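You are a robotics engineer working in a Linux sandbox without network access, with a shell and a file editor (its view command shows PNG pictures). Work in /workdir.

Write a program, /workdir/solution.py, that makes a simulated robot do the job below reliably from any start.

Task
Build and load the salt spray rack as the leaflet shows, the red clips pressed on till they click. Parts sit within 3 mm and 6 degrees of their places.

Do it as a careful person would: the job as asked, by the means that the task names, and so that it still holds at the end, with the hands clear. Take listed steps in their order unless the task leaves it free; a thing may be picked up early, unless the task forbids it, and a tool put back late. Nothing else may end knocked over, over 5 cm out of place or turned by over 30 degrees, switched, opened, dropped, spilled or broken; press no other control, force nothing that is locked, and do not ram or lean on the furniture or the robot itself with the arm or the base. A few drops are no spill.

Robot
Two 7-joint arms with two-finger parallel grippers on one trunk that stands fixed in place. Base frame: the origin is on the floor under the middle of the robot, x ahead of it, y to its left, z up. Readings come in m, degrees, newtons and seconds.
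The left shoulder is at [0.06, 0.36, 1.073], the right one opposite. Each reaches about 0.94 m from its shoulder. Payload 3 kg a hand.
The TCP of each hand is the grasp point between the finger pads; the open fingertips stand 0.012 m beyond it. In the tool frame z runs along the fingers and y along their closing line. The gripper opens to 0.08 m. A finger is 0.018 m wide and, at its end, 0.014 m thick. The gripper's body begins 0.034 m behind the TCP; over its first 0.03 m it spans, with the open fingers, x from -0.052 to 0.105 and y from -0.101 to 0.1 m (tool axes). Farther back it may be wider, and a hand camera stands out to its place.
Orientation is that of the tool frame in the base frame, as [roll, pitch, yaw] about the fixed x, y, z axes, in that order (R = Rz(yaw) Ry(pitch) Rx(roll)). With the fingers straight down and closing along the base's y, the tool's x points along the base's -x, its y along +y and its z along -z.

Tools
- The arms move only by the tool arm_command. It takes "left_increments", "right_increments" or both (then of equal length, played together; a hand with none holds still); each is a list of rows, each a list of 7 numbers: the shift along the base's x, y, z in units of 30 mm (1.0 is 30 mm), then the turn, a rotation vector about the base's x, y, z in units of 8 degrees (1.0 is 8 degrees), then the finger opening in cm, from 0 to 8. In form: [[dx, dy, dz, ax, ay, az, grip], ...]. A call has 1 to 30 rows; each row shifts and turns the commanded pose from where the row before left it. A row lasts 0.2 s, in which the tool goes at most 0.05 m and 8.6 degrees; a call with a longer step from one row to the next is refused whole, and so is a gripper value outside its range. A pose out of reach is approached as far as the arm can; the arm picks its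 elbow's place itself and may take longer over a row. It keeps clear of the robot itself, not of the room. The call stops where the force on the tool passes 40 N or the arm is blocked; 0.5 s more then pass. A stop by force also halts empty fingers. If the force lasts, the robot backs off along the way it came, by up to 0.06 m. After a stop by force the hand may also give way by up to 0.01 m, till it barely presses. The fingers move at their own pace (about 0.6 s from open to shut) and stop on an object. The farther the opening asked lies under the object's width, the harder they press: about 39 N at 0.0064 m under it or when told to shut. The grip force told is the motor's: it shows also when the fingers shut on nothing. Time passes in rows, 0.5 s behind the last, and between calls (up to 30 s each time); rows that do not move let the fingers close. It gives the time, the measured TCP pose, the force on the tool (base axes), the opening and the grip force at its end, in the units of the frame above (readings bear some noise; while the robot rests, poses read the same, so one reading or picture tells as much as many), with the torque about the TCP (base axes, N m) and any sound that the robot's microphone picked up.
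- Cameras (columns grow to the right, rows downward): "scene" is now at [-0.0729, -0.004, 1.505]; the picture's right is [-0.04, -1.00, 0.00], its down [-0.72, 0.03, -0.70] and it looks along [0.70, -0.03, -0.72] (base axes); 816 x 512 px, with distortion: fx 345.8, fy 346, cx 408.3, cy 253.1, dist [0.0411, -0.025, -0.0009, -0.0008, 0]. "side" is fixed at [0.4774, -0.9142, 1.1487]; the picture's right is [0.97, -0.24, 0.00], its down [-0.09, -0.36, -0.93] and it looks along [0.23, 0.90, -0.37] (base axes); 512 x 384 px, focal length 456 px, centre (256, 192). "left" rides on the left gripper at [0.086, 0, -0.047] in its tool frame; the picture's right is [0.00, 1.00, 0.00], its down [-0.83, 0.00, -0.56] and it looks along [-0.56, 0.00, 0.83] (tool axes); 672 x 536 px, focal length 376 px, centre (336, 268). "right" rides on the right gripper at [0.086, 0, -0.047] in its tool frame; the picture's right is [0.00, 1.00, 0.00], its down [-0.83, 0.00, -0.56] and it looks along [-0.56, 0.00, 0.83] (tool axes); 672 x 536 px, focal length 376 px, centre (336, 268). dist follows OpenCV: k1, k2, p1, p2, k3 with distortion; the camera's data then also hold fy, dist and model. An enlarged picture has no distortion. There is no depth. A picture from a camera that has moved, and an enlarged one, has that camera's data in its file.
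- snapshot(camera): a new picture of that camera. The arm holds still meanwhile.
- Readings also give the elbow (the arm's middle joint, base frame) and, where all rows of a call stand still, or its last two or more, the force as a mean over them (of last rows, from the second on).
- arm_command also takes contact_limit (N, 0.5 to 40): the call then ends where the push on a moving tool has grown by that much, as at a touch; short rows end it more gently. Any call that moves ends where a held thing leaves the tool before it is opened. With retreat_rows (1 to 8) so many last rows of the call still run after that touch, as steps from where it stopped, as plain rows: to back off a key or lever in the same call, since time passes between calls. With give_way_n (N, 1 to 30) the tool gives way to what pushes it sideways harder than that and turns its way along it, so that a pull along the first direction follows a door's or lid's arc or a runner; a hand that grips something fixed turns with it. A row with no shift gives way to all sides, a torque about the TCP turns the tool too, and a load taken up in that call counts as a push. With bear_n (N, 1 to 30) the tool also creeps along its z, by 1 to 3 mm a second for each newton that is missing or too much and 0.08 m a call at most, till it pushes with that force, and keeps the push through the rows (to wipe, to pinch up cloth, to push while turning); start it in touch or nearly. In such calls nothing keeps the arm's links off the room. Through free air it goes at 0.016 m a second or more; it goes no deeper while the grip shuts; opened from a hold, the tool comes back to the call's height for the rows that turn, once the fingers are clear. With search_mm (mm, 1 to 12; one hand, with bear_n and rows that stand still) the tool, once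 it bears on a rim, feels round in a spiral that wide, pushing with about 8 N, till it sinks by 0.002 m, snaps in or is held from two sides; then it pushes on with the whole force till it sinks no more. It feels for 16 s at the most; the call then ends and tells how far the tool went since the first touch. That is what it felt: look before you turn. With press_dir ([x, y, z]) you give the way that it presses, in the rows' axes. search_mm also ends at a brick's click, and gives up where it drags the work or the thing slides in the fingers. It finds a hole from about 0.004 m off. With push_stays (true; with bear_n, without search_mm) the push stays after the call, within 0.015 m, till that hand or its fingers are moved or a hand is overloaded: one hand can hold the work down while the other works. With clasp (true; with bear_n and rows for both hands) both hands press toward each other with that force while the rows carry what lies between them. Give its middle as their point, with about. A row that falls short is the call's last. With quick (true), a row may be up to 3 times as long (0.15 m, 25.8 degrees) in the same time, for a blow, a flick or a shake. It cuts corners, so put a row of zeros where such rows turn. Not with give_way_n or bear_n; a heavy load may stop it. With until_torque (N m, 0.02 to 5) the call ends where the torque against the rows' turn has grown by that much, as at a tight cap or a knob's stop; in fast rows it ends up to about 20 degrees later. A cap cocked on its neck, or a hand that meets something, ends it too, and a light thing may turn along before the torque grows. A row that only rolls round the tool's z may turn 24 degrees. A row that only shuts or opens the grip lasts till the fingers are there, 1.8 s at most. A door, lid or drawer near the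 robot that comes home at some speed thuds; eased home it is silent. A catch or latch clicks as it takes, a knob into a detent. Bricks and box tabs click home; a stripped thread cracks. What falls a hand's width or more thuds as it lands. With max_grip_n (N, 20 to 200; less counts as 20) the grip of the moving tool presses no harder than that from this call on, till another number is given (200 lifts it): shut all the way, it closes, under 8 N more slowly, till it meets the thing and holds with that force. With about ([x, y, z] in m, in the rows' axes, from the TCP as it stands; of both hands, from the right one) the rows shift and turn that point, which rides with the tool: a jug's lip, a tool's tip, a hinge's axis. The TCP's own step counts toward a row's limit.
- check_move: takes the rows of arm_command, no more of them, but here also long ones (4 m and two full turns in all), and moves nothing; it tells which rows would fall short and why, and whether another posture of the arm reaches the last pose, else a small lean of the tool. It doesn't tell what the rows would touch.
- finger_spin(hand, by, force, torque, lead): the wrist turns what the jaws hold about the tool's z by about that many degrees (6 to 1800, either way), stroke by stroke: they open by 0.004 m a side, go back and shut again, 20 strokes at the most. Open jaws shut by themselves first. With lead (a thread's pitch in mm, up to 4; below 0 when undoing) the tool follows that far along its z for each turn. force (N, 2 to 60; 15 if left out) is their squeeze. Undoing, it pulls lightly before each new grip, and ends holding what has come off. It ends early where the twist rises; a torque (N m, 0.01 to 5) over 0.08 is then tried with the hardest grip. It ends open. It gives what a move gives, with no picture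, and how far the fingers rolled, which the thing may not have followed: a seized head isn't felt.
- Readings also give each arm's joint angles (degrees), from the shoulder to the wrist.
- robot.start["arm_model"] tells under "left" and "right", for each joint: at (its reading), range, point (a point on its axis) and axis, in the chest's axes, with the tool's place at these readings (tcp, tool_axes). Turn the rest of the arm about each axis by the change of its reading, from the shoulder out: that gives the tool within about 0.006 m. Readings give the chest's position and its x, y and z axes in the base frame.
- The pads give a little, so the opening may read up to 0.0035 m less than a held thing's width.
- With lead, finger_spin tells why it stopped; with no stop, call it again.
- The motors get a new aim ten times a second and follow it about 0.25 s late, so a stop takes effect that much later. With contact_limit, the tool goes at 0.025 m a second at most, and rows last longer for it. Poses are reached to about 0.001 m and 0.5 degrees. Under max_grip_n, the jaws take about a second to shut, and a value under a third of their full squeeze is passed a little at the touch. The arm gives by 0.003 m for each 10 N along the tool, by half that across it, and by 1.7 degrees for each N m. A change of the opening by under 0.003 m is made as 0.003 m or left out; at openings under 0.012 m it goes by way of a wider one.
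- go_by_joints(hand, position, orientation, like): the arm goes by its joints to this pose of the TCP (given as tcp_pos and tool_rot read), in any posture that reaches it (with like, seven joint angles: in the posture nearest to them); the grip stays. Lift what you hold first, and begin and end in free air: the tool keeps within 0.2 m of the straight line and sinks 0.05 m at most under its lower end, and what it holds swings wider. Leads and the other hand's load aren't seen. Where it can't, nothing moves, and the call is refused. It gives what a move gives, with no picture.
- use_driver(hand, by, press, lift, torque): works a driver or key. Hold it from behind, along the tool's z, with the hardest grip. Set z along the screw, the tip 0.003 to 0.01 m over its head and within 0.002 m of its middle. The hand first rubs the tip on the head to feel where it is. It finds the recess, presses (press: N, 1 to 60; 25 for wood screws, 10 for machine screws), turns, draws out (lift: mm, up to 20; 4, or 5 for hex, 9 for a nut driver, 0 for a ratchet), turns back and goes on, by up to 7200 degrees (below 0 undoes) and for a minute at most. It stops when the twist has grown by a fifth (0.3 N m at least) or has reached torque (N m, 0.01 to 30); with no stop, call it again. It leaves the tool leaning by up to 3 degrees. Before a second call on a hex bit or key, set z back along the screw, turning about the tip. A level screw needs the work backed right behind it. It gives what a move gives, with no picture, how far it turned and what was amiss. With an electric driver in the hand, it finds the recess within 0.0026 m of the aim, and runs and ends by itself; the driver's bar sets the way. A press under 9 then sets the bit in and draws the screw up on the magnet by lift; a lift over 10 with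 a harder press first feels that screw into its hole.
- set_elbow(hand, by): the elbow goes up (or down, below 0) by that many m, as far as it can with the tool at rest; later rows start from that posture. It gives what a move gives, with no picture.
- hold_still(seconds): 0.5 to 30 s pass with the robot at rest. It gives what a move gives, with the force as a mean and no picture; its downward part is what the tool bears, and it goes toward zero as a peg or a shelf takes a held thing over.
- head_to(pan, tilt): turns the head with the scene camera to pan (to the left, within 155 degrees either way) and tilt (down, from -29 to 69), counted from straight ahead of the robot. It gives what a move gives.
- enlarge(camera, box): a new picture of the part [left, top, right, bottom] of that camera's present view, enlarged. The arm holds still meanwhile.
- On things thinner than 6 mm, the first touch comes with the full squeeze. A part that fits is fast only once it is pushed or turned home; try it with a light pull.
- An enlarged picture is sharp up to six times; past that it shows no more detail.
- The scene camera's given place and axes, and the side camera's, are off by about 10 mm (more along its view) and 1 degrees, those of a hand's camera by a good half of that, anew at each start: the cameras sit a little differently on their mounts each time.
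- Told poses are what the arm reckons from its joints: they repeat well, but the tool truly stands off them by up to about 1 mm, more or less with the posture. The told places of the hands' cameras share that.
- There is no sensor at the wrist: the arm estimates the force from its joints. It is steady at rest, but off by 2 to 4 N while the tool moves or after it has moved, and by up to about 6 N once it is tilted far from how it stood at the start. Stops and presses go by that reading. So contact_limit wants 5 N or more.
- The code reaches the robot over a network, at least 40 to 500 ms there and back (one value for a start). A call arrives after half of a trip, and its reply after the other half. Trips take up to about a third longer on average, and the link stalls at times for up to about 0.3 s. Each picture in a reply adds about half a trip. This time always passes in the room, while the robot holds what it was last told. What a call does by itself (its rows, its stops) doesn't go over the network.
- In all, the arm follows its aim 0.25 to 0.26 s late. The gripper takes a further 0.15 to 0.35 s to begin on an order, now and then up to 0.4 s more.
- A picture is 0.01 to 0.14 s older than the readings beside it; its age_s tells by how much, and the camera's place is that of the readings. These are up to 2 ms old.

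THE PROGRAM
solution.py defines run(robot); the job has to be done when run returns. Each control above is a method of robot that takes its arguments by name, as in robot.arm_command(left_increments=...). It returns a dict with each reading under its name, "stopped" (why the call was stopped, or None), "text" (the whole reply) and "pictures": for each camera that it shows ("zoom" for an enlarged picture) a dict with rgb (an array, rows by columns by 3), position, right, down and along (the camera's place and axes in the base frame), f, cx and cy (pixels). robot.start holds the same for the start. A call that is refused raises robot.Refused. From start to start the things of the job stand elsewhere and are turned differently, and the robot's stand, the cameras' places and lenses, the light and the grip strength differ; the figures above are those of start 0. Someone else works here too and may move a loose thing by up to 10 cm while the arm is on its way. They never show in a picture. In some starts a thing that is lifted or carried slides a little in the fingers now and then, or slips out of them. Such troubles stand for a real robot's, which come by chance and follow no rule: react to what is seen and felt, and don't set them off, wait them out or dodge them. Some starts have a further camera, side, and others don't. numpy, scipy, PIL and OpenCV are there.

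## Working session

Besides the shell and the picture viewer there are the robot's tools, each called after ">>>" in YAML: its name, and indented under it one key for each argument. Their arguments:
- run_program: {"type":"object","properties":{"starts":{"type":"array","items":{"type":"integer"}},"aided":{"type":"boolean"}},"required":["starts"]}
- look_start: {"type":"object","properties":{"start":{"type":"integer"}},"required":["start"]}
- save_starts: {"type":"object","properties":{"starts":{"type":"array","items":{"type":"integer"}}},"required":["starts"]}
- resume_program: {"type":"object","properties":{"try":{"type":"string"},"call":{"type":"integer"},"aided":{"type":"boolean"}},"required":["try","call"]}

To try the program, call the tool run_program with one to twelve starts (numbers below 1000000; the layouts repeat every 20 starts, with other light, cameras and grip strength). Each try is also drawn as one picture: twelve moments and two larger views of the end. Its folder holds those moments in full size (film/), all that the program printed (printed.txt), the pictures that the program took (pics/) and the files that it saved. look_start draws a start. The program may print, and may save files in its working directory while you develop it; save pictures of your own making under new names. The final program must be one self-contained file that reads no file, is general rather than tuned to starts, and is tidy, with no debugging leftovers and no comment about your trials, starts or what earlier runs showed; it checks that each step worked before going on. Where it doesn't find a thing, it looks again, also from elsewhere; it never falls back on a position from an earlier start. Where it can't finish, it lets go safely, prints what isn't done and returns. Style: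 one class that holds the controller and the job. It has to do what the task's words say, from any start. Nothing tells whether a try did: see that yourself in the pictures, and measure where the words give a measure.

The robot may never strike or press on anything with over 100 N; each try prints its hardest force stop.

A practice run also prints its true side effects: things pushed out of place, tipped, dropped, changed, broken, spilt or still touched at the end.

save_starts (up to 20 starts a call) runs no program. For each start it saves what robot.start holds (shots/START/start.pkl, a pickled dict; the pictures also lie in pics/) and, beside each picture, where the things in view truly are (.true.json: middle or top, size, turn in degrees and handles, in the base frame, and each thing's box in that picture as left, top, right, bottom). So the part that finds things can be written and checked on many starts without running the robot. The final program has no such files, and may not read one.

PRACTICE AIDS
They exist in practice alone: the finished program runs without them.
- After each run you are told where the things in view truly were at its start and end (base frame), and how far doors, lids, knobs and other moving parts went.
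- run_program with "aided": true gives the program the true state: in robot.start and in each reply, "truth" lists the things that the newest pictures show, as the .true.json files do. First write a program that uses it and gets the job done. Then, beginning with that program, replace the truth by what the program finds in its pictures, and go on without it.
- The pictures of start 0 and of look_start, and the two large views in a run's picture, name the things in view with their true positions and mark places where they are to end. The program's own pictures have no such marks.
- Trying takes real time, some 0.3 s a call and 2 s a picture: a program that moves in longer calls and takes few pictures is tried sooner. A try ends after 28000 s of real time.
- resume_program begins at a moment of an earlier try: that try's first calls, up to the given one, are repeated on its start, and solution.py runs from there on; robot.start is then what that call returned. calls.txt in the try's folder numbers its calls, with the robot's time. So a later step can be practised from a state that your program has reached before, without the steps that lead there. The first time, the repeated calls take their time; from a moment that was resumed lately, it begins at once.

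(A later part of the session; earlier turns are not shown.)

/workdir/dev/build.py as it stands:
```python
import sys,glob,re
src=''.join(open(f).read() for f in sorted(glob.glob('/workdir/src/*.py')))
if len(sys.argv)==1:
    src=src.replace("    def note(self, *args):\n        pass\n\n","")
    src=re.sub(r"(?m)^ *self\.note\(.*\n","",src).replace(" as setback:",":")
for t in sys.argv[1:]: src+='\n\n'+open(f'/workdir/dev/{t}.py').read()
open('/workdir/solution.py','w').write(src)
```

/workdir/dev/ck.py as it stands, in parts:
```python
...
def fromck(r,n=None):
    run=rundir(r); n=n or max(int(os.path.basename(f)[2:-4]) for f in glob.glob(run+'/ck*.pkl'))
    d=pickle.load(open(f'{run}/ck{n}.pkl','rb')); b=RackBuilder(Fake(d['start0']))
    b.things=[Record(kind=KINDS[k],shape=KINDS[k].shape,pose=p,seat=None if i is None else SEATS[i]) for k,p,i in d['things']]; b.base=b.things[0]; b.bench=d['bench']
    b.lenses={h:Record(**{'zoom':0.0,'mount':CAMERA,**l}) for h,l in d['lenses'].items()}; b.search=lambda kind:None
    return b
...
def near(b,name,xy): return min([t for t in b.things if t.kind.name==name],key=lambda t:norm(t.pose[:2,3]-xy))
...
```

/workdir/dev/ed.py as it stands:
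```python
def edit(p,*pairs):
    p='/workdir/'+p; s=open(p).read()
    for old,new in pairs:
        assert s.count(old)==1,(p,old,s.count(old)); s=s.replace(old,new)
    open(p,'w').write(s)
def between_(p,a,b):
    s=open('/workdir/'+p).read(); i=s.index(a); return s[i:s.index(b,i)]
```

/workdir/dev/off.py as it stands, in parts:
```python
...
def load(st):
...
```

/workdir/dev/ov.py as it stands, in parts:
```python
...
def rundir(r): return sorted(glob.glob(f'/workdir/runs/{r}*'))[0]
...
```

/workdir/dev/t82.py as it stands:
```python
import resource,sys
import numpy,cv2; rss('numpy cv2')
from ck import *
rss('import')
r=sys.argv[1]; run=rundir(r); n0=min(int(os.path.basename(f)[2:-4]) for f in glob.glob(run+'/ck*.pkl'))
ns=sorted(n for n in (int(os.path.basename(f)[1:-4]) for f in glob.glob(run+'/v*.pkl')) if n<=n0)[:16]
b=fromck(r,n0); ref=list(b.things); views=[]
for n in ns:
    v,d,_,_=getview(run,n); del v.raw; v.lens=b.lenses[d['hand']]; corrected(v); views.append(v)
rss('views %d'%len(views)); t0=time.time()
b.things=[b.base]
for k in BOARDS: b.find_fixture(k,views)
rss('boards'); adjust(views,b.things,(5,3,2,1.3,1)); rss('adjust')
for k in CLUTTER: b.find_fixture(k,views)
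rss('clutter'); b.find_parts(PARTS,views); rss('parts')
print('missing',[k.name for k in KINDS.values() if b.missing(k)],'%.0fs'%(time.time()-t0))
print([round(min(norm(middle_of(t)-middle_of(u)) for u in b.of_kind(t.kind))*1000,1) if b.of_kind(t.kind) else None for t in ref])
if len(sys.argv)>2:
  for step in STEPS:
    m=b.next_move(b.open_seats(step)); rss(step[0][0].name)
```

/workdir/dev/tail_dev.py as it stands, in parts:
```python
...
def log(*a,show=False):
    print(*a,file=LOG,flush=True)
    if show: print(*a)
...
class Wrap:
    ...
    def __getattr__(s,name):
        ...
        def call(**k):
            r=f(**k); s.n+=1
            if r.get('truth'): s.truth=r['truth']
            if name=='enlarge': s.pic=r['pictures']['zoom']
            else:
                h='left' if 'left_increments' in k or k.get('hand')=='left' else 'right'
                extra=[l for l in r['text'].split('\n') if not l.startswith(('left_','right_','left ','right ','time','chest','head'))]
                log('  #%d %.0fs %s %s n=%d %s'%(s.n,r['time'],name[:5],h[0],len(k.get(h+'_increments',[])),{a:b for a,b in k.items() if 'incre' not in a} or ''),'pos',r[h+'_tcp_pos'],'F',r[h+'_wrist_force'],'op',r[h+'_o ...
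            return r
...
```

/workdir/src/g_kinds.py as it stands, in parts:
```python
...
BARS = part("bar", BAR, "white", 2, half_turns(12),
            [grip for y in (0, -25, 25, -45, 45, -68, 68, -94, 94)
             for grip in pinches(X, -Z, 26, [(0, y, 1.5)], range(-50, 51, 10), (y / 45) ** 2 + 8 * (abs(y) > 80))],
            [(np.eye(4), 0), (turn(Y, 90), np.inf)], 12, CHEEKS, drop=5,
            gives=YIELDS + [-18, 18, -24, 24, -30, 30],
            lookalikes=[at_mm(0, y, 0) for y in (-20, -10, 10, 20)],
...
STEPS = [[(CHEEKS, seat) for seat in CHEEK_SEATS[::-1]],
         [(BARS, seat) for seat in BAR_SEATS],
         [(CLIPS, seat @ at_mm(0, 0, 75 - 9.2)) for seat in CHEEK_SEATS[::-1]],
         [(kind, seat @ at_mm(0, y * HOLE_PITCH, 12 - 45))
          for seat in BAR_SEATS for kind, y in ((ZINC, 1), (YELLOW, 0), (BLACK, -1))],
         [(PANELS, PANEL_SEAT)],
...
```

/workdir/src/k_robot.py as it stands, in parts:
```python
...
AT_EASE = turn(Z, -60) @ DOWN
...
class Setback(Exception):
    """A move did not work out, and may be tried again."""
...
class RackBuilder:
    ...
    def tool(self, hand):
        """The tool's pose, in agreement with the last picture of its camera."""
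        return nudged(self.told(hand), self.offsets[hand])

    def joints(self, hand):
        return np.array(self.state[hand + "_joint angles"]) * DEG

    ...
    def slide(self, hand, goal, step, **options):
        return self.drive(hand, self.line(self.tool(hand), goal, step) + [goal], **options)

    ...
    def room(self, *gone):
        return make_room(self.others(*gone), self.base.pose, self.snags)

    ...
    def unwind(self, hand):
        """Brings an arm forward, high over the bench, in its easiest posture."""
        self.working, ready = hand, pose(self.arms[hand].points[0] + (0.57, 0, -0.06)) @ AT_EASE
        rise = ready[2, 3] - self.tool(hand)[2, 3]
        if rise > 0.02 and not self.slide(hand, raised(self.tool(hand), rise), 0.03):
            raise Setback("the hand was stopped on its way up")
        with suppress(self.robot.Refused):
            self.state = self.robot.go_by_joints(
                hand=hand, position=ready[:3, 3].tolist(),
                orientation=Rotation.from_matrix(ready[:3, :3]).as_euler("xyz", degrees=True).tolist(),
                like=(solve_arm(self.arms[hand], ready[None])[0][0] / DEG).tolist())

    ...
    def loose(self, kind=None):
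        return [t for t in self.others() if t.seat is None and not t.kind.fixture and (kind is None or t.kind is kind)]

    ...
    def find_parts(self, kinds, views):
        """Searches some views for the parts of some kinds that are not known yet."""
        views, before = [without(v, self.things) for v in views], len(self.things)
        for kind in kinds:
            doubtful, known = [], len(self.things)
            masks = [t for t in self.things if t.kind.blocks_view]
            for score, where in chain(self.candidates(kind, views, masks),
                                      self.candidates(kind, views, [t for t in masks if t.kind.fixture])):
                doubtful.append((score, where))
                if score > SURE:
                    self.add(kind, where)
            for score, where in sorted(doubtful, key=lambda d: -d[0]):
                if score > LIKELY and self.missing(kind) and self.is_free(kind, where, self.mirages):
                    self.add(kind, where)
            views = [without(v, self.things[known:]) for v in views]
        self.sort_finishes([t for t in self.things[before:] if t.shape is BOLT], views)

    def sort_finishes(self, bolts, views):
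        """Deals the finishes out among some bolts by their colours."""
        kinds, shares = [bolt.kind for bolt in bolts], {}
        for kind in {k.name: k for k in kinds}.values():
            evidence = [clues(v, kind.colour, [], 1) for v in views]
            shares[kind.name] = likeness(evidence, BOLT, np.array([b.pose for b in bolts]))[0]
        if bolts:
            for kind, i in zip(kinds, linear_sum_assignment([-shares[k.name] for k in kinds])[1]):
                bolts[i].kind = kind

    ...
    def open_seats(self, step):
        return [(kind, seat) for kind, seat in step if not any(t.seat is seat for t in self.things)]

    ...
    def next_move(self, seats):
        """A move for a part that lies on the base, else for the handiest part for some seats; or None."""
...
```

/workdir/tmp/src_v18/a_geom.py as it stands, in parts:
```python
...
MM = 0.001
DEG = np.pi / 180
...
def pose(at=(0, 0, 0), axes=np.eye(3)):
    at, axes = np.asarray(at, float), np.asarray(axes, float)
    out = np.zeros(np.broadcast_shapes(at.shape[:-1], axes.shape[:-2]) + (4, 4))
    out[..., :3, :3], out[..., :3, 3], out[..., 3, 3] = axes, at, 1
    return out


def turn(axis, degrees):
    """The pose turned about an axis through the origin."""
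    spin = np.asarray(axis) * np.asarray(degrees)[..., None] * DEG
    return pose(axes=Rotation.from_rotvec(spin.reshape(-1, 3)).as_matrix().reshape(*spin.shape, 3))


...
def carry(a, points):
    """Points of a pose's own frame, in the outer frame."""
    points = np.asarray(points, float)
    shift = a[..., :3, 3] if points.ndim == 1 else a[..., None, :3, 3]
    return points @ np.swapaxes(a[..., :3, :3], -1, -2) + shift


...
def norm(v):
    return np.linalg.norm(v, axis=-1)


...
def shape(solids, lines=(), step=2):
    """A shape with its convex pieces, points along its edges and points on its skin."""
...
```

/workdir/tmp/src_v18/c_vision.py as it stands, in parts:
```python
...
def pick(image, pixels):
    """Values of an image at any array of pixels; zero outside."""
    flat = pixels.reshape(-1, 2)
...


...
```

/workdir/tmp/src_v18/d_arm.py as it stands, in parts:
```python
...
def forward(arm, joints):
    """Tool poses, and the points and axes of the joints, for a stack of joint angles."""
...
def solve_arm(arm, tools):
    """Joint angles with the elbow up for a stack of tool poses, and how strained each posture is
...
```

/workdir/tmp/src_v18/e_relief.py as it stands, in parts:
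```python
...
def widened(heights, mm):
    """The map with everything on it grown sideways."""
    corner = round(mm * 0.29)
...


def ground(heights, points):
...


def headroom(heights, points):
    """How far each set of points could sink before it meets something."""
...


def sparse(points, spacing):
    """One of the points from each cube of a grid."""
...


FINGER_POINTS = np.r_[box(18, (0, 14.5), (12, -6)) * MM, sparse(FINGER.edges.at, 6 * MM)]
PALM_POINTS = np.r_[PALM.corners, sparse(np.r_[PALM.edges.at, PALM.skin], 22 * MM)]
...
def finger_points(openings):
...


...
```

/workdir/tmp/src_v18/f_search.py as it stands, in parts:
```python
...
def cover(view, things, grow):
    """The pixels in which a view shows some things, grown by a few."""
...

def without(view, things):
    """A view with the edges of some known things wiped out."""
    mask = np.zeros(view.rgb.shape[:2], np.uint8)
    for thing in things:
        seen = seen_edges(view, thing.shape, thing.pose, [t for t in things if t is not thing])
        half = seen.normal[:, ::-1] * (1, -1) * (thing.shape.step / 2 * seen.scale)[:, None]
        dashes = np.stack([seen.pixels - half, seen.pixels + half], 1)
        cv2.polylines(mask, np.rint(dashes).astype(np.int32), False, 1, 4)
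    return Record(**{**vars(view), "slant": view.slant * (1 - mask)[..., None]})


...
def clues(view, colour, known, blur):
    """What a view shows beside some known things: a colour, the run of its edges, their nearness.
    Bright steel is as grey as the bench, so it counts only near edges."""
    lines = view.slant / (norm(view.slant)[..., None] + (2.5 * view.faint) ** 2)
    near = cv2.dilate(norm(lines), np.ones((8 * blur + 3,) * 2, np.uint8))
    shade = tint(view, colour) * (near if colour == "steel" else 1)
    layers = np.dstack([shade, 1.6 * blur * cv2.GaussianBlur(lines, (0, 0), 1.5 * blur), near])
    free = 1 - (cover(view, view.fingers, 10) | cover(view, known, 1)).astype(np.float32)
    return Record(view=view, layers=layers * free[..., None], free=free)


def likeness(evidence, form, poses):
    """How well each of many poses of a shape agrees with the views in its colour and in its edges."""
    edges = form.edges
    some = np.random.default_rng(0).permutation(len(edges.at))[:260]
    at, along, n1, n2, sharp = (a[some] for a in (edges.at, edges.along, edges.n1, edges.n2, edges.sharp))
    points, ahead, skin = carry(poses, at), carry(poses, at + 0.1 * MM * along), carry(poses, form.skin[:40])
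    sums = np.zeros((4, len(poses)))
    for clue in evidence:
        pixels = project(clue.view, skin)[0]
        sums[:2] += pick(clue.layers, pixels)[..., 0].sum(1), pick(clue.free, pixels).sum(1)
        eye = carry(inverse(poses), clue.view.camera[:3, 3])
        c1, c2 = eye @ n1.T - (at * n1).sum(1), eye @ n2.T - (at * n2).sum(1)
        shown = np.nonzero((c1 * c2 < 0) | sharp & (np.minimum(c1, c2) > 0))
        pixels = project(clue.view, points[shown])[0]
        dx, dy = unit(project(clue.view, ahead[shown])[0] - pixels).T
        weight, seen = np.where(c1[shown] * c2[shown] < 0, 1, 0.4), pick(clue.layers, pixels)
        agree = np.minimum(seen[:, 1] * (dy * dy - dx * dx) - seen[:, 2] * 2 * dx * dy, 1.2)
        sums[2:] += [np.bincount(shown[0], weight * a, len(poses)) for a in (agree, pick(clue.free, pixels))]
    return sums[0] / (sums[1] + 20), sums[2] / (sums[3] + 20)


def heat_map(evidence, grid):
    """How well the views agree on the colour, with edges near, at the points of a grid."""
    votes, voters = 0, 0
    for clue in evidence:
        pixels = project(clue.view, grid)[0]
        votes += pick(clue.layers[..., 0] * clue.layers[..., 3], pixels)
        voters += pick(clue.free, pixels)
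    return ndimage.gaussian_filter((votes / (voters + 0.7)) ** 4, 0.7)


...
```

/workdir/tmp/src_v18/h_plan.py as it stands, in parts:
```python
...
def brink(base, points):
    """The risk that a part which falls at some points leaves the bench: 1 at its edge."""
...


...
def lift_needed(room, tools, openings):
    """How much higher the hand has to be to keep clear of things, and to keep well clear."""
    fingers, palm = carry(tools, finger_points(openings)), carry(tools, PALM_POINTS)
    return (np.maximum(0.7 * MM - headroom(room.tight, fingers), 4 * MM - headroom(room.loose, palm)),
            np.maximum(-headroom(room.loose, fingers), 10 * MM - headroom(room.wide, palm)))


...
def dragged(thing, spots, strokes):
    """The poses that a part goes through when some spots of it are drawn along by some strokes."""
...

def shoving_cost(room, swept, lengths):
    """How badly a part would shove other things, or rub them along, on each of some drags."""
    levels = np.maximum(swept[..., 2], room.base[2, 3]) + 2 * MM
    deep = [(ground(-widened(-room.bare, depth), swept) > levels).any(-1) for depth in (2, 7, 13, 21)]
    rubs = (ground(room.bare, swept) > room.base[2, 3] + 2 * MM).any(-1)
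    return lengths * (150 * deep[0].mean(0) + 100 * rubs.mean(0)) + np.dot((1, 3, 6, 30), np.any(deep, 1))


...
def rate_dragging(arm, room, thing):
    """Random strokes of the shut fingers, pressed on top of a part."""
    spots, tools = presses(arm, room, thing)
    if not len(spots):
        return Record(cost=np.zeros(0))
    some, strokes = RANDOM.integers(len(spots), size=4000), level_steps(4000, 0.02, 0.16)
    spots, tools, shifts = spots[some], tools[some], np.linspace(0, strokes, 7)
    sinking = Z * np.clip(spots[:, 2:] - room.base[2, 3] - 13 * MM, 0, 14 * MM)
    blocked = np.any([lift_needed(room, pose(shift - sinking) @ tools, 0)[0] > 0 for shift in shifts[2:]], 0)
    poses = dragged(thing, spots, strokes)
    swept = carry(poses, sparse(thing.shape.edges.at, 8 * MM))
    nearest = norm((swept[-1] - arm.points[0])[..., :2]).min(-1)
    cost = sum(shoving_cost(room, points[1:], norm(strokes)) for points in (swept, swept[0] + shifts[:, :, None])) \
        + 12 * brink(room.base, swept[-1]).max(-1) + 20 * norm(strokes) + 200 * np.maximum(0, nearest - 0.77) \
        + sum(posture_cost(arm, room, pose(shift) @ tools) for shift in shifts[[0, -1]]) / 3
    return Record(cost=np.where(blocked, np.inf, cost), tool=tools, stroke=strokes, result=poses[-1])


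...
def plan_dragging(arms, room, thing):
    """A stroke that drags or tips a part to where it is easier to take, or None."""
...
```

```bash
cd /workdir/dev && cat > tail_unw.py <<'E'
import pickle, json
def run(robot):
    CFG=json.load(open('/workdir/tmp/cfg.json'))
    d=pickle.load(open('/workdir/runs/051_start218/ck196.pkl','rb'))
    class W:
        start=d['start0']; Refused=robot.Refused
    b=RackBuilder(W); b.robot=robot; b.state=robot.start; hand='left'
    print(np.round(b.joints(hand)/DEG), b.state['left_tcp_pos'], b.state['left_tool_rot'])
    for dx,dz,tw in CFG['c']:
        ready=pose(b.arms[hand].points[0]+(dx,0,dz))@turn(Z,tw)@AT_EASE
        like=(solve_arm(b.arms[hand], ready[None])[0][0] / DEG)
        try:
            b.state=robot.go_by_joints(hand=hand,position=ready[:3,3].tolist(),orientation=Rotation.from_matrix(ready[:3, :3]).as_euler("xyz", degrees=True).tolist(),like=like.tolist())
            print('ok',dx,dz,tw,np.round(like),np.round(b.joints(hand)/DEG)); break
        except robot.Refused as e: print('refused',dx,dz,tw,np.round(like),e)
E
python build.py tail_unw; echo '{"c": [[0.57,-0.06,0],[0.57,-0.06,60],[0.57,-0.06,-60],[0.57,-0.06,120],[0.57,-0.06,-120],[0.65,-0.06,0],[0.5,-0.06,0],[0.57,0.03,0],[0.57,-0.12,0]]}' > ../tmp/cfg.json
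cat > t84.py <<'E'
from ck import *
b=fromck('051_start218',196); arm=b.arms['left']
for j0 in ([1,34,-10,80,-143,-33,-42],[-4,38,4,72,-164,-33,-20]):
  j0=np.array(j0)*DEG
  for dx,dz,tw in [[0.57,-0.06,0],[0.57,-0.06,60],[0.57,-0.06,-60],[0.57,-0.06,120],[0.57,-0.06,-120],[0.65,-0.06,0],[0.5,-0.06,0],[0.57,0.03,0],[0.57,-0.12,0]]:
    ready=pose(arm.points[0]+(dx,0,dz))@turn(Z,tw)@AT_EASE
    j1=solve_arm(arm,ready[None])[0][0]
    P=forward(arm,np.linspace(j0,j1,30))[0][:,:3,3]
    L=np.linspace(P[0],P[-1],30)
    print(dx,dz,tw,np.round(j1/DEG),'dev %.3f'%norm(P[:,None]-L).min(1).max(),'sink %.3f'%(min(P[0,2],P[-1,2])-P[:,2].min()))
print(np.round(arm.low/DEG),np.round(arm.high/DEG))
E
OMP_NUM_THREADS=1 python t84.py
```

```text
0.57 -0.06 0 [  0.   7.   0. 118.   0.  54. -60.] dev 0.134 sink 0.000
0.57 -0.06 60 [  0.   7.   0. 118.  -0.  54.   0.] dev 0.134 sink 0.000
0.57 -0.06 -60 [   0.    7.    0.  118.    0.   54. -120.] dev 0.134 sink 0.000
0.57 -0.06 120 [  0.   7.  -0. 118.  -0.  54.  60.] dev 0.134 sink 0.000
0.57 -0.06 -120 [   0.    7.    0.  118.   -0.   54. -180.] dev 0.134 sink 0.000
0.65 -0.06 0 [  0.  21.   0.  99.   0.  60. -60.] dev 0.160 sink 0.000
0.5 -0.06 0 [  0.  -4.   0. 132.   0.  52. -60.] dev 0.124 sink 0.000
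0.57 0.03 0 [  0.   3.   0. 111.   0.  67. -60.] dev 0.190 sink 0.000
0.57 -0.12 0 [  0.  12.   0. 121.   0.  46. -60.] dev 0.100 sink 0.000
0.57 -0.06 0 [  0.   7.   0. 118.   0.  54. -60.] dev 0.141 sink 0.000
0.57 -0.06 60 [  0.   7.   0. 118.  -0.  54.   0.] dev 0.141 sink 0.000
0.57 -0.06 -60 [   0.    7.    0.  118.    0.   54. -120.] dev 0.141 sink 0.000
0.57 -0.06 120 [  0.   7.  -0. 118.  -0.  54.  60.] dev 0.141 sink 0.000
0.57 -0.06 -120 [   0.    7.    0.  118.   -0.   54. -180.] dev 0.141 sink 0.000
0.65 -0.06 0 [  0.  21.   0.  99.   0.  60. -60.] dev 0.164 sink 0.000
0.5 -0.06 0 [  0.  -4.   0. 132.   0.  52. -60.] dev 0.134 sink 0.000
0.57 0.03 0 [  0.   3.   0. 111.   0.  67. -60.] dev 0.199 sink 0.000
0.57 -0.12 0 [  0.  12.   0. 121.   0.  46. -60.] dev 0.109 sink 0.000
[-164.  -99. -164.    6. -164.  -33. -209.] [164.  99. 164. 174. 164. 179. 119.]
```

>>> resume_program:
  try: "051_start218"
  call: 205

```text
start 218: the program ran to its end; ended at 550 s after 9 calls; force stops 0; side effects: sr clip0 is still touched; picture: runs/052_start218/film.png
truly, at the start (base frame, m): rack cheek middle [0.695, 0.25, 0.785], turned -90.0 degrees; hanger bar middle [0.787, 0.147, 0.764], turned 101.0 degrees; rack cheek middle [0.695, 0.185, 0.785], turned -90.0 degrees; hanger bar middle [0.898, 0.139, 0.751], turned 90.0 degrees; zinc sample bolt middle [0.852, -0.505, 0.766], turned -22.0 degrees; zinc sample bolt middle [0.688, -0.491, 0.766], turned -2.0 degrees; passivated sample bolt middle [0.631, -0.268, 0.774], turned 37.0 degrees; passivated sample bolt middle [0.767, -0.232, 0.759], turned -180.0 degrees; oxide sample bolt middle [0.725, -0.322, 0.774], turned -29.0 degrees; oxide sample bolt middle [0.851, -0.418, 0.774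], turned 46.0 degrees; fog collector middle [0.785, -0.29, 0.778], turned -90.0 degrees; fog funnel middle [0.937, -0.308, 0.771], turned 27.0 degrees; reference panel middle [0.785, -0.428, 0.783], turned -90.0 degrees; locking clip middle [0.789, 0.315, 0.748], turned -127.0 degrees; locking clip middle [0.621, 0.065, 0.754], turned 180.0 degrees; specimen board middle [0.75, -0.36, 0.756], turned -90.0 degrees
truly, at the end (base frame, m): rack cheek middle [0.818, -0.015, 0.792], turned -90.0 degrees; hanger bar middle [0.793, -0.1, 0.823], turned 90.0 degrees; rack cheek middle [0.818, -0.185, 0.791], turned -90.0 degrees; hanger bar middle [0.844, -0.1, 0.823], turned 90.0 degrees; zinc sample bolt middle [0.852, -0.505, 0.766], turned -22.0 degrees; zinc sample bolt middle [0.688, -0.491, 0.766], turned -2.0 degrees; passivated sample bolt middle [0.631, -0.268, 0.774], turned 37.0 degrees; passivated sample bolt middle [0.7, -0.559, 0.748], turned 32.0 degrees; oxide sample bolt middle [0.725, -0.322, 0.774], turned -29.0 degrees; oxide sample bolt middle [0.851, -0.418, 0.774], turned 46.0 degrees; fog collector middle [0.785, -0.29, 0.778], turned -90.0 degrees; fog funnel middle [0.937, -0.308, 0.771], turned 27.0 degrees; reference panel middle [0.785, -0.428, 0.783], turned -90.0 degrees; locking clip middle [0.793, 0.325, 1.003], turned 81.0 degrees; locking clip middle [0.818, -0.016, 0.83], turned 90.0 degrees; frame board middle [0.753, 0.192, 0.751], turned -82.0 degrees
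[  -5.   37.    4.   73. -163.  -33.  -21.] [0.7629, 0.3254, 1.0114] [173.6, -39.2, -5.5]
refused 0.57 -0.06 0 [  0.   7.   0. 118.   0.  54. -60.] it found no way there; nothing moved
refused 0.57 -0.06 60 [  0.   7.   0. 118.  -0.  54.   0.] it found no way there; nothing moved
refused 0.57 -0.06 -60 [   0.    7.    0.  118.    0.   54. -120.] it found no way there; nothing moved
refused 0.57 -0.06 120 [  0.   7.  -0. 118.  -0.  54.  60.] it found no way there; nothing moved
refused 0.57 -0.06 -120 [   0.    7.    0.  118.   -0.   54. -180.] it found no way there; nothing moved
refused 0.65 -0.06 0 [  0.  21.   0.  99.   0.  60. -60.] it found no way there; nothing moved
refused 0.5 -0.06 0 [  0.  -4.   0. 132.   0.  52. -60.] it found no way there; nothing moved
refused 0.57 0.03 0 [  0.   3.   0. 111.   0.  67. -60.] it found no way there; nothing moved
refused 0.57 -0.12 0 [  0.  12.   0. 121.   0.  46. -60.] it found no way there; nothing moved
```

```bash
cd /workdir/dev && python - <<'E'
from ed import edit
edit('dev/tail_unw.py',
("""    for dx,dz,tw in CFG['c']:
""","""    b.jaws[hand]=0
    for dx,dz,tw,j6 in CFG['c']:
        j=b.joints(hand); j[5]=j6*DEG
        b.slide(hand,forward(b.arms[hand],j[None])[0][0],0.03); print('now',np.round(b.joints(hand)/DEG),b.state['left_tcp_pos'])
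"""))
E
python build.py tail_unw; echo '{"c": [[0.57,-0.06,0,-20],[0.57,-0.06,0,-8],[0.57,-0.06,0,10],[0.57,-0.06,0,25]]}' > ../tmp/cfg.json
```

```text
(no output)
```

>>> resume_program:
  try: "051_start218"
  call: 205

```text
start 218: the program ran to its end; ended at 558 s after 6 calls; force stops 0; side effects: sr clip0 is still touched; picture: runs/053_start218/film.png
truly, at the start (base frame, m): rack cheek middle [0.695, 0.25, 0.785], turned -90.0 degrees; hanger bar middle [0.787, 0.147, 0.764], turned 101.0 degrees; rack cheek middle [0.695, 0.185, 0.785], turned -90.0 degrees; hanger bar middle [0.898, 0.139, 0.751], turned 90.0 degrees; zinc sample bolt middle [0.852, -0.505, 0.766], turned -22.0 degrees; zinc sample bolt middle [0.688, -0.491, 0.766], turned -2.0 degrees; passivated sample bolt middle [0.631, -0.268, 0.774], turned 37.0 degrees; passivated sample bolt middle [0.767, -0.232, 0.759], turned -180.0 degrees; oxide sample bolt middle [0.725, -0.322, 0.774], turned -29.0 degrees; oxide sample bolt middle [0.851, -0.418, 0.774], turned 46.0 degrees; fog collector middle [0.785, -0.29, 0.778], turned -90.0 degrees; fog funnel middle [0.937, -0.308, 0.771], turned 27.0 degrees; reference panel middle [0.785, -0.428, 0.783], turned -90.0 degrees; locking clip middle [0.789, 0.315, 0.748], turned -127.0 degrees; locking clip middle [0.621, 0.065, 0.754], turned 180.0 degrees; specimen board middle [0.75, -0.36, 0.756], turned -90.0 degrees
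truly, at the end (base frame, m): rack cheek middle [0.818, -0.015, 0.792], turned -90.0 degrees; hanger bar middle [0.793, -0.1, 0.823], turned 90.0 degrees; rack cheek middle [0.818, -0.185, 0.791], turned -90.0 degrees; hanger bar middle [0.844, -0.1, 0.823], turned 90.0 degrees; zinc sample bolt middle [0.852, -0.505, 0.766], turned -22.0 degrees; zinc sample bolt middle [0.688, -0.491, 0.766], turned -2.0 degrees; passivated sample bolt middle [0.631, -0.268, 0.774], turned 37.0 degrees; passivated sample bolt middle [0.7, -0.559, 0.748], turned 32.0 degrees; oxide sample bolt middle [0.725, -0.322, 0.774], turned -29.0 degrees; oxide sample bolt middle [0.851, -0.418, 0.774], turned 46.0 degrees; fog collector middle [0.785, -0.29, 0.778], turned -90.0 degrees; fog funnel middle [0.937, -0.308, 0.771], turned 27.0 degrees; reference panel middle [0.785, -0.428, 0.783], turned -90.0 degrees; locking clip middle [0.618, 0.373, 0.988], turned 120.0 degrees; locking clip middle [0.818, -0.016, 0.83], turned 90.0 degrees; frame board middle [0.753, 0.192, 0.751], turned -82.0 degrees
[  -5.   37.    4.   73. -163.  -33.  -21.] [0.7629, 0.3254, 1.0114] [173.6, -39.2, -5.5]
now [  -5.   37.    4.   74. -162.  -20.  -23.] [0.8088, 0.3358, 1.0269]
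refused 0.57 -0.06 0 [  0.   7.   0. 118.   0.  54. -60.] it found no way there; nothing moved
now [  -7.   37.    5.   76. -148.   -7.  -38.] [0.8468, 0.3503, 1.0491]
refused 0.57 -0.06 0 [  0.   7.   0. 118.   0.  54. -60.] it found no way there; nothing moved
now [ -10.   37.    8.   76. -147.   11.  -40.] [0.8883, 0.3869, 1.0872]
ok 0.57 -0.06 0 [  0.   7.   0. 118.   0.  54. -60.] [ -3.   7.   3. 118.  -1.  54. -60.]
```

```bash
cd /workdir/dev && python - <<'E'
from ed import edit
edit('src/k_robot.py',
("""            raise Setback("the hand was stopped on its way up")
        with suppress(self.robot.Refused):
""","""            raise Setback("the hand was stopped on its way up")
        if (joints := self.joints(hand))[5] < 0:  # With the wrist bent backward, the joints find no way.
            straight = forward(self.arms[hand], np.r_[joints[:5], 10 * DEG, joints[6]][None])[0][0]
            self.slide(hand, pose(self.tool(hand)[:3, 3], straight[:3, :3]), 0.03)
        with suppress(self.robot.Refused):
"""))
edit('dev/tail_dev.py',
("""            r=f(**k); s.n+=1
""","""            try: r=f(**k)
            except s.Refused as e: log('REFUSED',s.n,name,str(e)[:80],show=True); raise
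            s.n+=1
"""))
E
cat > tail_unw.py <<'E'
import pickle, json
def run(robot):
    d=pickle.load(open('/workdir/runs/051_start218/ck196.pkl','rb'))
    class W:
        start=d['start0']; Refused=robot.Refused
    b=RackBuilder(W); b.robot=robot; b.state=robot.start; hand='left'; b.jaws[hand]=0
    print(np.round(b.joints(hand)/DEG), b.state['left_tcp_pos'], b.state['left_tool_rot'])
    b.unwind(hand)
    print(np.round(b.joints(hand)/DEG), b.state['left_tcp_pos'], b.state['left_tool_rot'])
E
python build.py tail_unw; grep -h "go_by" -B1 ../runs/04[0-9]_*/log.txt ../runs/051*/log.txt | grep -v go_by | grep -o "j \[.*\]" | python -c "
import sys,numpy as np
J=np.array([eval(l[2:]) for l in sys.stdin]); print(len(J),(J[:,5]<0).sum(),(J[:,5]<10).sum()); print(J[J[:,5]<5])"
```

```text
476 0 0
[]
```

>>> resume_program:
  try: "051_start218"
  call: 205

```text
start 218: the program ran to its end; ended at 556 s after 2 calls; force stops 0; side effects: sr clip0 is still touched; picture: runs/054_start218/film.png
truly, at the start (base frame, m): rack cheek middle [0.695, 0.25, 0.785], turned -90.0 degrees; hanger bar middle [0.787, 0.147, 0.764], turned 101.0 degrees; rack cheek middle [0.695, 0.185, 0.785], turned -90.0 degrees; hanger bar middle [0.898, 0.139, 0.751], turned 90.0 degrees; zinc sample bolt middle [0.852, -0.505, 0.766], turned -22.0 degrees; zinc sample bolt middle [0.688, -0.491, 0.766], turned -2.0 degrees; passivated sample bolt middle [0.631, -0.268, 0.774], turned 37.0 degrees; passivated sample bolt middle [0.767, -0.232, 0.759], turned -180.0 degrees; oxide sample bolt middle [0.725, -0.322, 0.774], turned -29.0 degrees; oxide sample bolt middle [0.851, -0.418, 0.774], turned 46.0 degrees; fog collector middle [0.785, -0.29, 0.778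], turned -90.0 degrees; fog funnel middle [0.937, -0.308, 0.771], turned 27.0 degrees; reference panel middle [0.785, -0.428, 0.783], turned -90.0 degrees; locking clip middle [0.789, 0.315, 0.748], turned -127.0 degrees; locking clip middle [0.621, 0.065, 0.754], turned 180.0 degrees; specimen board middle [0.75, -0.36, 0.756], turned -90.0 degrees
truly, at the end (base frame, m): rack cheek middle [0.818, -0.015, 0.792], turned -90.0 degrees; hanger bar middle [0.793, -0.1, 0.823], turned 90.0 degrees; rack cheek middle [0.818, -0.185, 0.791], turned -90.0 degrees; hanger bar middle [0.844, -0.1, 0.823], turned 90.0 degrees; zinc sample bolt middle [0.852, -0.505, 0.766], turned -22.0 degrees; zinc sample bolt middle [0.688, -0.491, 0.766], turned -2.0 degrees; passivated sample bolt middle [0.631, -0.268, 0.774], turned 37.0 degrees; passivated sample bolt middle [0.7, -0.559, 0.748], turned 32.0 degrees; oxide sample bolt middle [0.725, -0.322, 0.774], turned -29.0 degrees; oxide sample bolt middle [0.851, -0.418, 0.774], turned 46.0 degrees; fog collector middle [0.785, -0.29, 0.778], turned -90.0 degrees; fog funnel middle [0.937, -0.308, 0.771], turned 27.0 degrees; reference panel middle [0.785, -0.428, 0.783], turned -90.0 degrees; locking clip middle [0.618, 0.373, 0.988], turned 120.0 degrees; locking clip middle [0.818, -0.016, 0.83], turned 90.0 degrees; frame board middle [0.753, 0.192, 0.751], turned -82.0 degrees
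[  -5.   37.    4.   73. -163.  -33.  -21.] [0.7629, 0.3254, 1.0114] [173.6, -39.2, -5.5]
[ -2.   7.   2. 118.  -1.  54. -60.] [0.6299, 0.3601, 1.0127] [179.8, -0.1, 119.8]
```

```bash
cd /workdir/dev && python build.py tail_dev && echo '{}' > ../tmp/cfg.json && cat > t85.py <<'E'
import tracemalloc,sys
from ck import *
import off
M=off.S
peaks={}
def wrap(name):
    f=getattr(M,name)
    def g(*a,**k):
        c0,p0=tracemalloc.get_traced_memory(); tracemalloc.reset_peak()
        r=f(*a,**k); c,p=tracemalloc.get_traced_memory(); peaks[name]=max(peaks.get(name,0),(p-c0)/1e6); return r
    setattr(M,name,g)
for n in sys.argv[2:] or ('lift_needed','posture_cost','parking_lots','within_reach','make_room','ways'): wrap(n)
r=sys.argv[1]; run=rundir(r); n0=min(int(os.path.basename(f)[2:-4]) for f in glob.glob(run+'/ck*.pkl'))
b=fromck(r,n0); tracemalloc.start(); t0=time.process_time()
for step in STEPS:
    m=b.next_move(b.open_seats(step)); print(step[0][0].name,m and round(m.cost,2),{k:round(v) for k,v in peaks.items()},flush=True); peaks.clear()
print(time.process_time()-t0)
t=b.loose(BARS)[0]; tracemalloc.reset_peak(); t0=time.process_time(); m=plan_dragging(b.arms,b.room(t),t); print('drag',{k:round(v) for k,v in peaks.items()},time.process_time()-t0)
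import resource; print(resource.getrusage(0).ru_maxrss/1024,len(FINGER_POINTS),len(PALM_POINTS))
E
head -12 off.py; OMP_NUM_THREADS=1 python t85.py 051_start218
```

```text
import sys, os, pickle, glob, json, time
sys.path.insert(0,'/workdir/dev')
from util import *
S=globals()
exec(build())
class Fake:
    def __init__(s,start): s.start=start
def load(st):
    f=sorted(glob.glob(f'/workdir/runs/00[789]_start{st}/survey.pkl'))[-1]
    d=pickle.load(open(f,'rb'))
    b=RackBuilder(Fake(pickle.load(open(f'/workdir/shots/{st}/start.pkl','rb'))))
    for h in HANDS: b.lenses[h]=Record(pose=d['cams'][h]['mount'],grey=d['cams'][h]['grey'],zoom=0.0)Traceback (most recent call last):
  File "/workdir/dev/t85.py", line 12, in <module>
    for n in sys.argv[2:] or ('lift_needed','posture_cost','parking_lots','within_reach','make_room','ways'): wrap(n)
                                                                                                              ~~~~^^^
  File "/workdir/dev/t85.py", line 7, in wrap
    f=getattr(M,name)
AttributeError: 'dict' object has no attribute 'lift_needed'
```

```bash
cd /workdir/dev && sed -i 's/f=getattr(M,name)/f=M[name]/; s/setattr(M,name,g)/M[name]=g/' t85.py && OMP_NUM_THREADS=1 python t85.py 051_start218
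```

```text
cheek 12.47 {'make_room': 32, 'ways': 0, 'within_reach': 2, 'lift_needed': 314, 'posture_cost': 7, 'parking_lots': 41}
bar 12.47 {'make_room': 32, 'ways': 0, 'within_reach': 2, 'lift_needed': 314, 'posture_cost': 7, 'parking_lots': 41}
clip 12.47 {'make_room': 32, 'ways': 0, 'within_reach': 2, 'lift_needed': 314, 'posture_cost': 7, 'parking_lots': 41}
zinc bolt 8.42 {'make_room': 32, 'ways': 0, 'within_reach': 0, 'lift_needed': 4, 'posture_cost': 1}
panel 12.47 {'make_room': 32, 'ways': 0, 'within_reach': 2, 'lift_needed': 314, 'posture_cost': 7, 'parking_lots': 41}
collector 12.47 {'make_room': 32, 'ways': 0, 'within_reach': 2, 'lift_needed': 314, 'posture_cost': 7, 'parking_lots': 41}
funnel 12.47 {'make_room': 32, 'ways': 0, 'within_reach': 2, 'lift_needed': 314, 'posture_cost': 7, 'parking_lots': 41}
17.132418524
drag {'make_room': 32, 'within_reach': 1, 'lift_needed': 89, 'posture_cost': 14, 'ways': 1} 7.782445209999999
561.46875 81 327
```

```bash
cd /workdir/dev && python - <<'E'
from ed import edit
edit('src/h_plan.py',
("""    fingers, palm = carry(tools, finger_points(openings)), carry(tools, PALM_POINTS)
    return (np.maximum(0.7 * MM - headroom(room.tight, fingers), 4 * MM - headroom(room.loose, palm)),
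            np.maximum(-headroom(room.loose, fingers), 10 * MM - headroom(room.wide, palm)))
""","""    (needed, wanted), openings = np.zeros((2, len(tools))), np.broadcast_to(openings, len(tools))
    for some in np.array_split(np.arange(len(tools)), len(tools) // 200 + 1):
        fingers, palm = carry(tools[some], finger_points(openings[some])), carry(tools[some], PALM_POINTS)
        needed[some] = np.maximum(0.7 * MM - headroom(room.tight, fingers), 4 * MM - headroom(room.loose, palm))
        wanted[some] = np.maximum(-headroom(room.loose, fingers), 10 * MM - headroom(room.wide, palm))
    return needed, wanted
"""))
edit('src/k_robot.py',
("""            evidence = [clues(v, kind.colour, [], 1) for v in views]
            shares""","""            evidence = (clues(v, kind.colour, [], 1) for v in views)
            shares"""))
E
OMP_NUM_THREADS=1 python t85.py 051_start218; OMP_NUM_THREADS=1 python t82.py 051_start218 plan
```

```text
cheek 12.47 {'make_room': 32, 'ways': 0, 'within_reach': 2, 'lift_needed': 7, 'posture_cost': 7, 'parking_lots': 41}
bar 12.47 {'make_room': 32, 'ways': 0, 'within_reach': 2, 'lift_needed': 7, 'posture_cost': 7, 'parking_lots': 41}
clip 12.47 {'make_room': 32, 'ways': 0, 'within_reach': 2, 'lift_needed': 7, 'posture_cost': 7, 'parking_lots': 41}
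zinc bolt 8.42 {'make_room': 32, 'ways': 0, 'within_reach': 0, 'lift_needed': 4, 'posture_cost': 1}
panel 12.47 {'make_room': 32, 'ways': 0, 'within_reach': 2, 'lift_needed': 7, 'posture_cost': 7, 'parking_lots': 41}
collector 12.47 {'make_room': 32, 'ways': 0, 'within_reach': 2, 'lift_needed': 7, 'posture_cost': 7, 'parking_lots': 41}
funnel 12.47 {'make_room': 32, 'ways': 0, 'within_reach': 2, 'lift_needed': 7, 'posture_cost': 7, 'parking_lots': 41}
15.21810436
drag {'make_room': 32, 'within_reach': 1, 'lift_needed': 6, 'posture_cost': 14, 'ways': 1} 8.241673267
561.15234375 81 327
numpy cv2              now 42 peak 42 MB
import                 now 105 peak 107 MB
views 16               now 195 peak 195 MB
boards                 now 194 peak 368 MB
adjust                 now 194 peak 368 MB
clutter                now 194 peak 368 MB
parts                  now 276 peak 431 MB
missing [] 33s
[np.float64(0.0), np.float64(0.5), np.float64(0.5), np.float64(0.5), np.float64(0.3), np.float64(0.9), np.float64(0.5), np.float64(0.6), np.float64(0.4), np.float64(0.4), np.float64(0.3), np.float64(0.3), np.float64(0.3), np.float64(0.5), np.float64(0.4), np.float64(0.4), np.float64(0.4), np.float64(0.5), np.float64(0.5), np.float64(0.4), np.float64(0.6)]
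cheek                  now 194 peak 431 MB
bar                    now 194 peak 431 MB
clip                   now 194 peak 431 MB
zinc bolt              now 194 peak 431 MB
panel                  now 194 peak 431 MB
collector              now 194 peak 431 MB
funnel                 now 194 peak 431 MB
```

```bash
cd /workdir/dev && grep -n "without(\|clue\.\|clues(" ../src/*.py | cut -c1-170 && python - <<'E'
from ed import edit
edit('src/f_search.py',
('''def without(view, things):
    """A view with the edges of some known things wiped out."""
    mask = np.zeros(view.rgb.shape[:2], np.uint8)
    for thing in things:
''','''def wipe_out(views, things):
    """Takes the edges of some known things out of some views."""
    for view, thing in product(views, things):
'''),
("""        cv2.polylines(mask, np.rint(dashes).astype(np.int32), False, 1, 4)
    return Record(**{**vars(view), "slant": view.slant * (1 - mask)[..., None]})
""","""        cv2.polylines(view.slant, np.rint(dashes).astype(np.int32), False, (0, 0), 4)
"""),
('''    """What a view shows beside some known things: a colour, the run of its edges, their nearness.
    Bright steel is as grey as the bench, so it counts only near edges."""''',
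'''    """What a view shows beside some known things, in thousandths: a colour, the run of its edges, and
    the colour where edges are near. Bright steel is as grey as the bench, so it counts only there."""'''),
("""    layers = np.dstack([shade, 1.6 * blur * cv2.GaussianBlur(lines, (0, 0), 1.5 * blur), near])
    free = 1 - (cover(view, view.fingers, 10) | cover(view, known, 1)).astype(np.float32)
    return Record(view=view, layers=layers * free[..., None], free=free)
""","""    layers = np.dstack([shade, 1.6 * blur * cv2.GaussianBlur(lines, (0, 0), 1.5 * blur), shade * near])
    free = 1 - (cover(view, view.fingers, 10) | cover(view, known, 1))
    return Record(view=view, layers=(1000 * layers * free[..., None]).astype(np.int16), free=free)
"""),
("""        sums[:2] += pick(clue.layers, pixels)[..., 0].sum(1), pick(clue.free, pixels).sum(1)""",
"""        sums[:2] += pick(clue.layers, pixels)[..., 0].sum(1) / 1000, pick(clue.free, pixels).sum(1)"""),
("""1, 0.4), pick(clue.layers, pixels)
""","""1, 0.4), pick(clue.layers, pixels) / 1000
"""),
("""        votes += pick(clue.layers[..., 0] * clue.layers[..., 3], pixels)
""","""        votes += pick(clue.layers[..., 3].copy(), pixels) / 1000
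"""))
edit('src/k_robot.py',
('''        """Searches some views for the parts of some kinds that are not known yet."""
        views, before = [without(v, self.things) for v in views], len(self.things)
''','''        """Searches some views for the parts of some kinds that are not known yet. This uses the views up."""
        before = len(self.things)
        wipe_out(views, self.things)
'''),
("""            views = [without(v, self.things[known:]) for v in views]
""","""            wipe_out(views, self.things[known:])
"""))
edit('src/h_plan.py',
('''def shoving_cost(room, swept, lengths):
    """How badly a part would shove other things, or rub them along, on each of some drags."""
    levels = np.maximum(swept[..., 2], room.base[2, 3]) + 2 * MM
    deep = [(ground(-widened(-room.bare, depth), swept) > levels).any(-1) for depth in (2, 7, 13, 21)]
    rubs = (ground(room.bare, swept) > room.base[2, 3] + 2 * MM).any(-1)
    return lengths * (150 * deep[0].mean(0) + 100 * rubs.mean(0)) + np.dot((1, 3, 6, 30), np.any(deep, 1))
''','''def shoving_cost(room, outline, stages, lengths):
    """How badly a part would shove other things, or rub them along, in the stages of each of some drags."""
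    cores, deep, rubs = [-widened(-room.bare, depth) for depth in (2, 7, 13, 21)], [], []
    for poses in stages:
        points = carry(poses, outline)
        levels = np.maximum(points[..., 2], room.base[2, 3]) + 2 * MM
        deep.append([(ground(core, points) > levels).any(-1) for core in cores])
        rubs.append((ground(room.bare, points) > room.base[2, 3] + 2 * MM).any(-1))
    return lengths * (150 * np.mean(deep, 0)[0] + 100 * np.mean(rubs, 0)) + np.dot((1, 3, 6, 30), np.any(deep, 0))
'''),
('''    poses = dragged(thing, spots, strokes)
    swept = carry(poses, sparse(thing.shape.edges.at, 8 * MM))
    nearest = norm((swept[-1] - arm.points[0])[..., :2]).min(-1)
    cost = sum(shoving_cost(room, points[1:], norm(strokes)) for points in (swept, swept[0] + shifts[:, :, None])) \\
        + 12 * brink(room.base, swept[-1]).max(-1) + 20 * norm(strokes) + 200 * np.maximum(0, nearest - 0.77) \\
''','''    poses, outline = dragged(thing, spots, strokes), sparse(thing.shape.edges.at, 8 * MM)
    ends = carry(poses[-1], outline)
    nearest = norm((ends - arm.points[0])[..., :2]).min(-1)
    cost = sum(shoving_cost(room, outline, way[1:], norm(strokes)) for way in (poses, pose(shifts) @ thing.pose)) \\
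        + 12 * brink(room.base, ends).max(-1) + 20 * norm(strokes) + 200 * np.maximum(0, nearest - 0.77) \\
'''))
E
sed -i "s/print('drag',/print('drag',m.cost,m.stroke,/" t85.py
OMP_NUM_THREADS=1 python t85.py 051_start218 | tail -3; OMP_NUM_THREADS=1 python t82.py 051_start218 | sed 's/np.float64//g'
```

```text
../src/f_search.py:40:def without(view, things):
../src/f_search.py:57:def clues(view, colour, known, blur):
../src/f_search.py:76:        pixels = project(clue.view, skin)[0]
../src/f_search.py:77:        sums[:2] += pick(clue.layers, pixels)[..., 0].sum(1), pick(clue.free, pixels).sum(1)
../src/f_search.py:78:        eye = carry(inverse(poses), clue.view.camera[:3, 3])
../src/f_search.py:81:        pixels = project(clue.view, points[shown])[0]
../src/f_search.py:82:        dx, dy = unit(project(clue.view, ahead[shown])[0] - pixels).T
../src/f_search.py:83:        weight, seen = np.where(c1[shown] * c2[shown] < 0, 1, 0.4), pick(clue.layers, pixels)
../src/f_search.py:85:        sums[2:] += [np.bincount(shown[0], weight * a, len(poses)) for a in (agree, pick(clue.free, pixels))]
../src/f_search.py:93:        pixels = project(clue.view, grid)[0]
../src/f_search.py:94:        votes += pick(clue.layers[..., 0] * clue.layers[..., 3], pixels)
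../src/f_search.py:95:        voters += pick(clue.free, pixels)
../src/k_robot.py:289:            guess = best_guess([clues(v, "grey", [], 4) for v in views], RACK_BASE, aim, self.bench)
../src/k_robot.py:385:        evidence = [clues(v, kind.colour, [t for t in self.things if t.kind.blocks_view], 4) for v in views]
../src/k_robot.py:412:        views, before = [without(v, self.things) for v in views], len(self.things)
../src/k_robot.py:424:            views = [without(v, self.things[known:]) for v in views]
../src/k_robot.py:431:            evidence = (clues(v, kind.colour, [], 1) for v in views)
../src/k_robot.py:467:        evidence, heights = [clues(v, kind.colour, masks, 1) for v in views], height_map(self.others(), self.bench)
../src/k_robot.py:551:        guess = best_guess([clues(v, "grey", [], 4) for v in views], RACK_BASE, aim, self.bench)
16.502555008999998
drag 4.86292202481419 [-0.01694024 -0.01069526  0.        ] {'make_room': 32, 'within_reach': 1, 'lift_needed': 6, 'posture_cost': 14, 'ways': 1} 7.6357604089999995
254.44140625 81 327
numpy cv2              now 42 peak 42 MB
import                 now 105 peak 107 MB
views 16               now 196 peak 196 MB
boards                 now 208 peak 301 MB
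adjust                 now 208 peak 301 MB
clutter                now 200 peak 301 MB
parts                  now 208 peak 319 MB
missing [] 35s
[(0.0), (0.5), (0.5), (0.5), (0.2), (7.5), (0.5), (0.6), (0.4), (0.4), (0.3), (0.3), (0.3), (0.5), (0.4), (0.4), (0.4), (0.5), (0.5), (0.4), (0.6)]
```

```bash
cd /workdir/dev && (for r in 047_start194 047_start149 047_start200 047_start201 047_start202; do OMP_NUM_THREADS=1 python t82.py $r | sed 's/np.float64//g; s/[()]//g' | tail -3 | tr '\n' ' '; echo; done > ../tmp/o1.txt &) ; for r in 047_start203 047_start204 047_start205 051_start222 051_start226; do OMP_NUM_THREADS=1 python t82.py $r | sed 's/np.float64//g; s/[()]//g' | tail -3 | tr '\n' ' '; echo; done; sleep 15; cat ../tmp/o1.txt
```

```text
parts                  now 208 peak 318 MB missing [] 56s [0.0, 0.1, 0.1, 6.1, 12.6, 26.8, 0.1, 0.2, 11.4, 0.1, 0.0, 0.1, 0.5, 0.2, 0.1, 0.1, 0.1, 0.0, 0.8, 0.1, 0.1] 
parts                  now 208 peak 323 MB missing [] 45s [0.0, 0.1, 0.1, 0.1, 4.4, 2.0, 0.1, 0.1, 0.1, 0.1, 0.1, 0.1, 0.2, 0.3, 0.1, 0.1, 0.3, 0.1, 0.1, 0.1, 0.1] 
parts                  now 208 peak 319 MB missing [] 36s [0.0, 0.2, 0.2, 0.3, 15.2, 7.1, 0.1, 0.2, 0.2, 0.2, 0.1, 0.3, 0.3, 0.2, 0.2, 0.1, 1.0, 0.2, 0.2, 0.6, 0.2] 
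parts                  now 208 peak 323 MB missing [] 34s [0.0, 0.2, 0.2, 0.3, 3.0, 0.3, 0.1, 0.2, 0.2, 0.2, 0.1, 0.0, 0.1, 0.3, 0.2, 0.2, 0.1, 0.2, 0.2, 0.1, 0.1] 
numpy cv2              now 43 peak 42 MB import                 now 105 peak 106 MB 
parts                  now 208 peak 324 MB missing [] 40s [0.0, 0.4, 0.4, 0.6, 10.5, 25.0, 0.5, 0.6, 0.4, 0.4, 0.4, 0.4, 0.9, 0.5, 0.3, 0.3, 0.3, 0.2, 0.4, 0.5, 0.4] 
parts                  now 208 peak 316 MB missing [] 33s [0.0, 0.3, 0.3, 0.8, 0.3, 3.3, 0.2, 0.3, 0.2, 0.3, 0.0, 0.2, 1.2, 0.4, 0.3, 0.0, 0.3, 0.3, 0.3, 0.1, 0.3] 
parts                  now 208 peak 323 MB missing [] 40s [0.0, 0.3, 0.4, 0.3, 0.4, 44.0, 0.5, 0.5, 0.4, 0.4, 0.4, 0.4, 0.4, 0.4, 0.9, 0.0, 0.3, 0.1, 0.3, 0.3, 0.4] 
parts                  now 208 peak 323 MB missing [] 52s [0.0, 0.2, 0.2, 0.2, 0.6, 1.4, 0.2, 0.2, 0.5, 0.2, 0.1, 0.2, 0.1, 0.3, 0.2, 0.1, 0.4, 0.2, 0.2, 0.1, 0.2] Traceback (most recent call last):
  File "/workdir/dev/t82.py", line 6, in <module>
    r=sys.argv[1]; run=rundir(r); n0=min(int(os.path.basename(f)[2:-4]) for f in glob.glob(run+'/ck*.pkl'))
                                     ~~~^^^^^^^^^^^^^^^^^^^^^^^^^^^^^^^^^^^^^^^^^^^^^^^^^^^^^^^^^^^^^^^^^^^
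ValueError: min() iterable argument is empty
```

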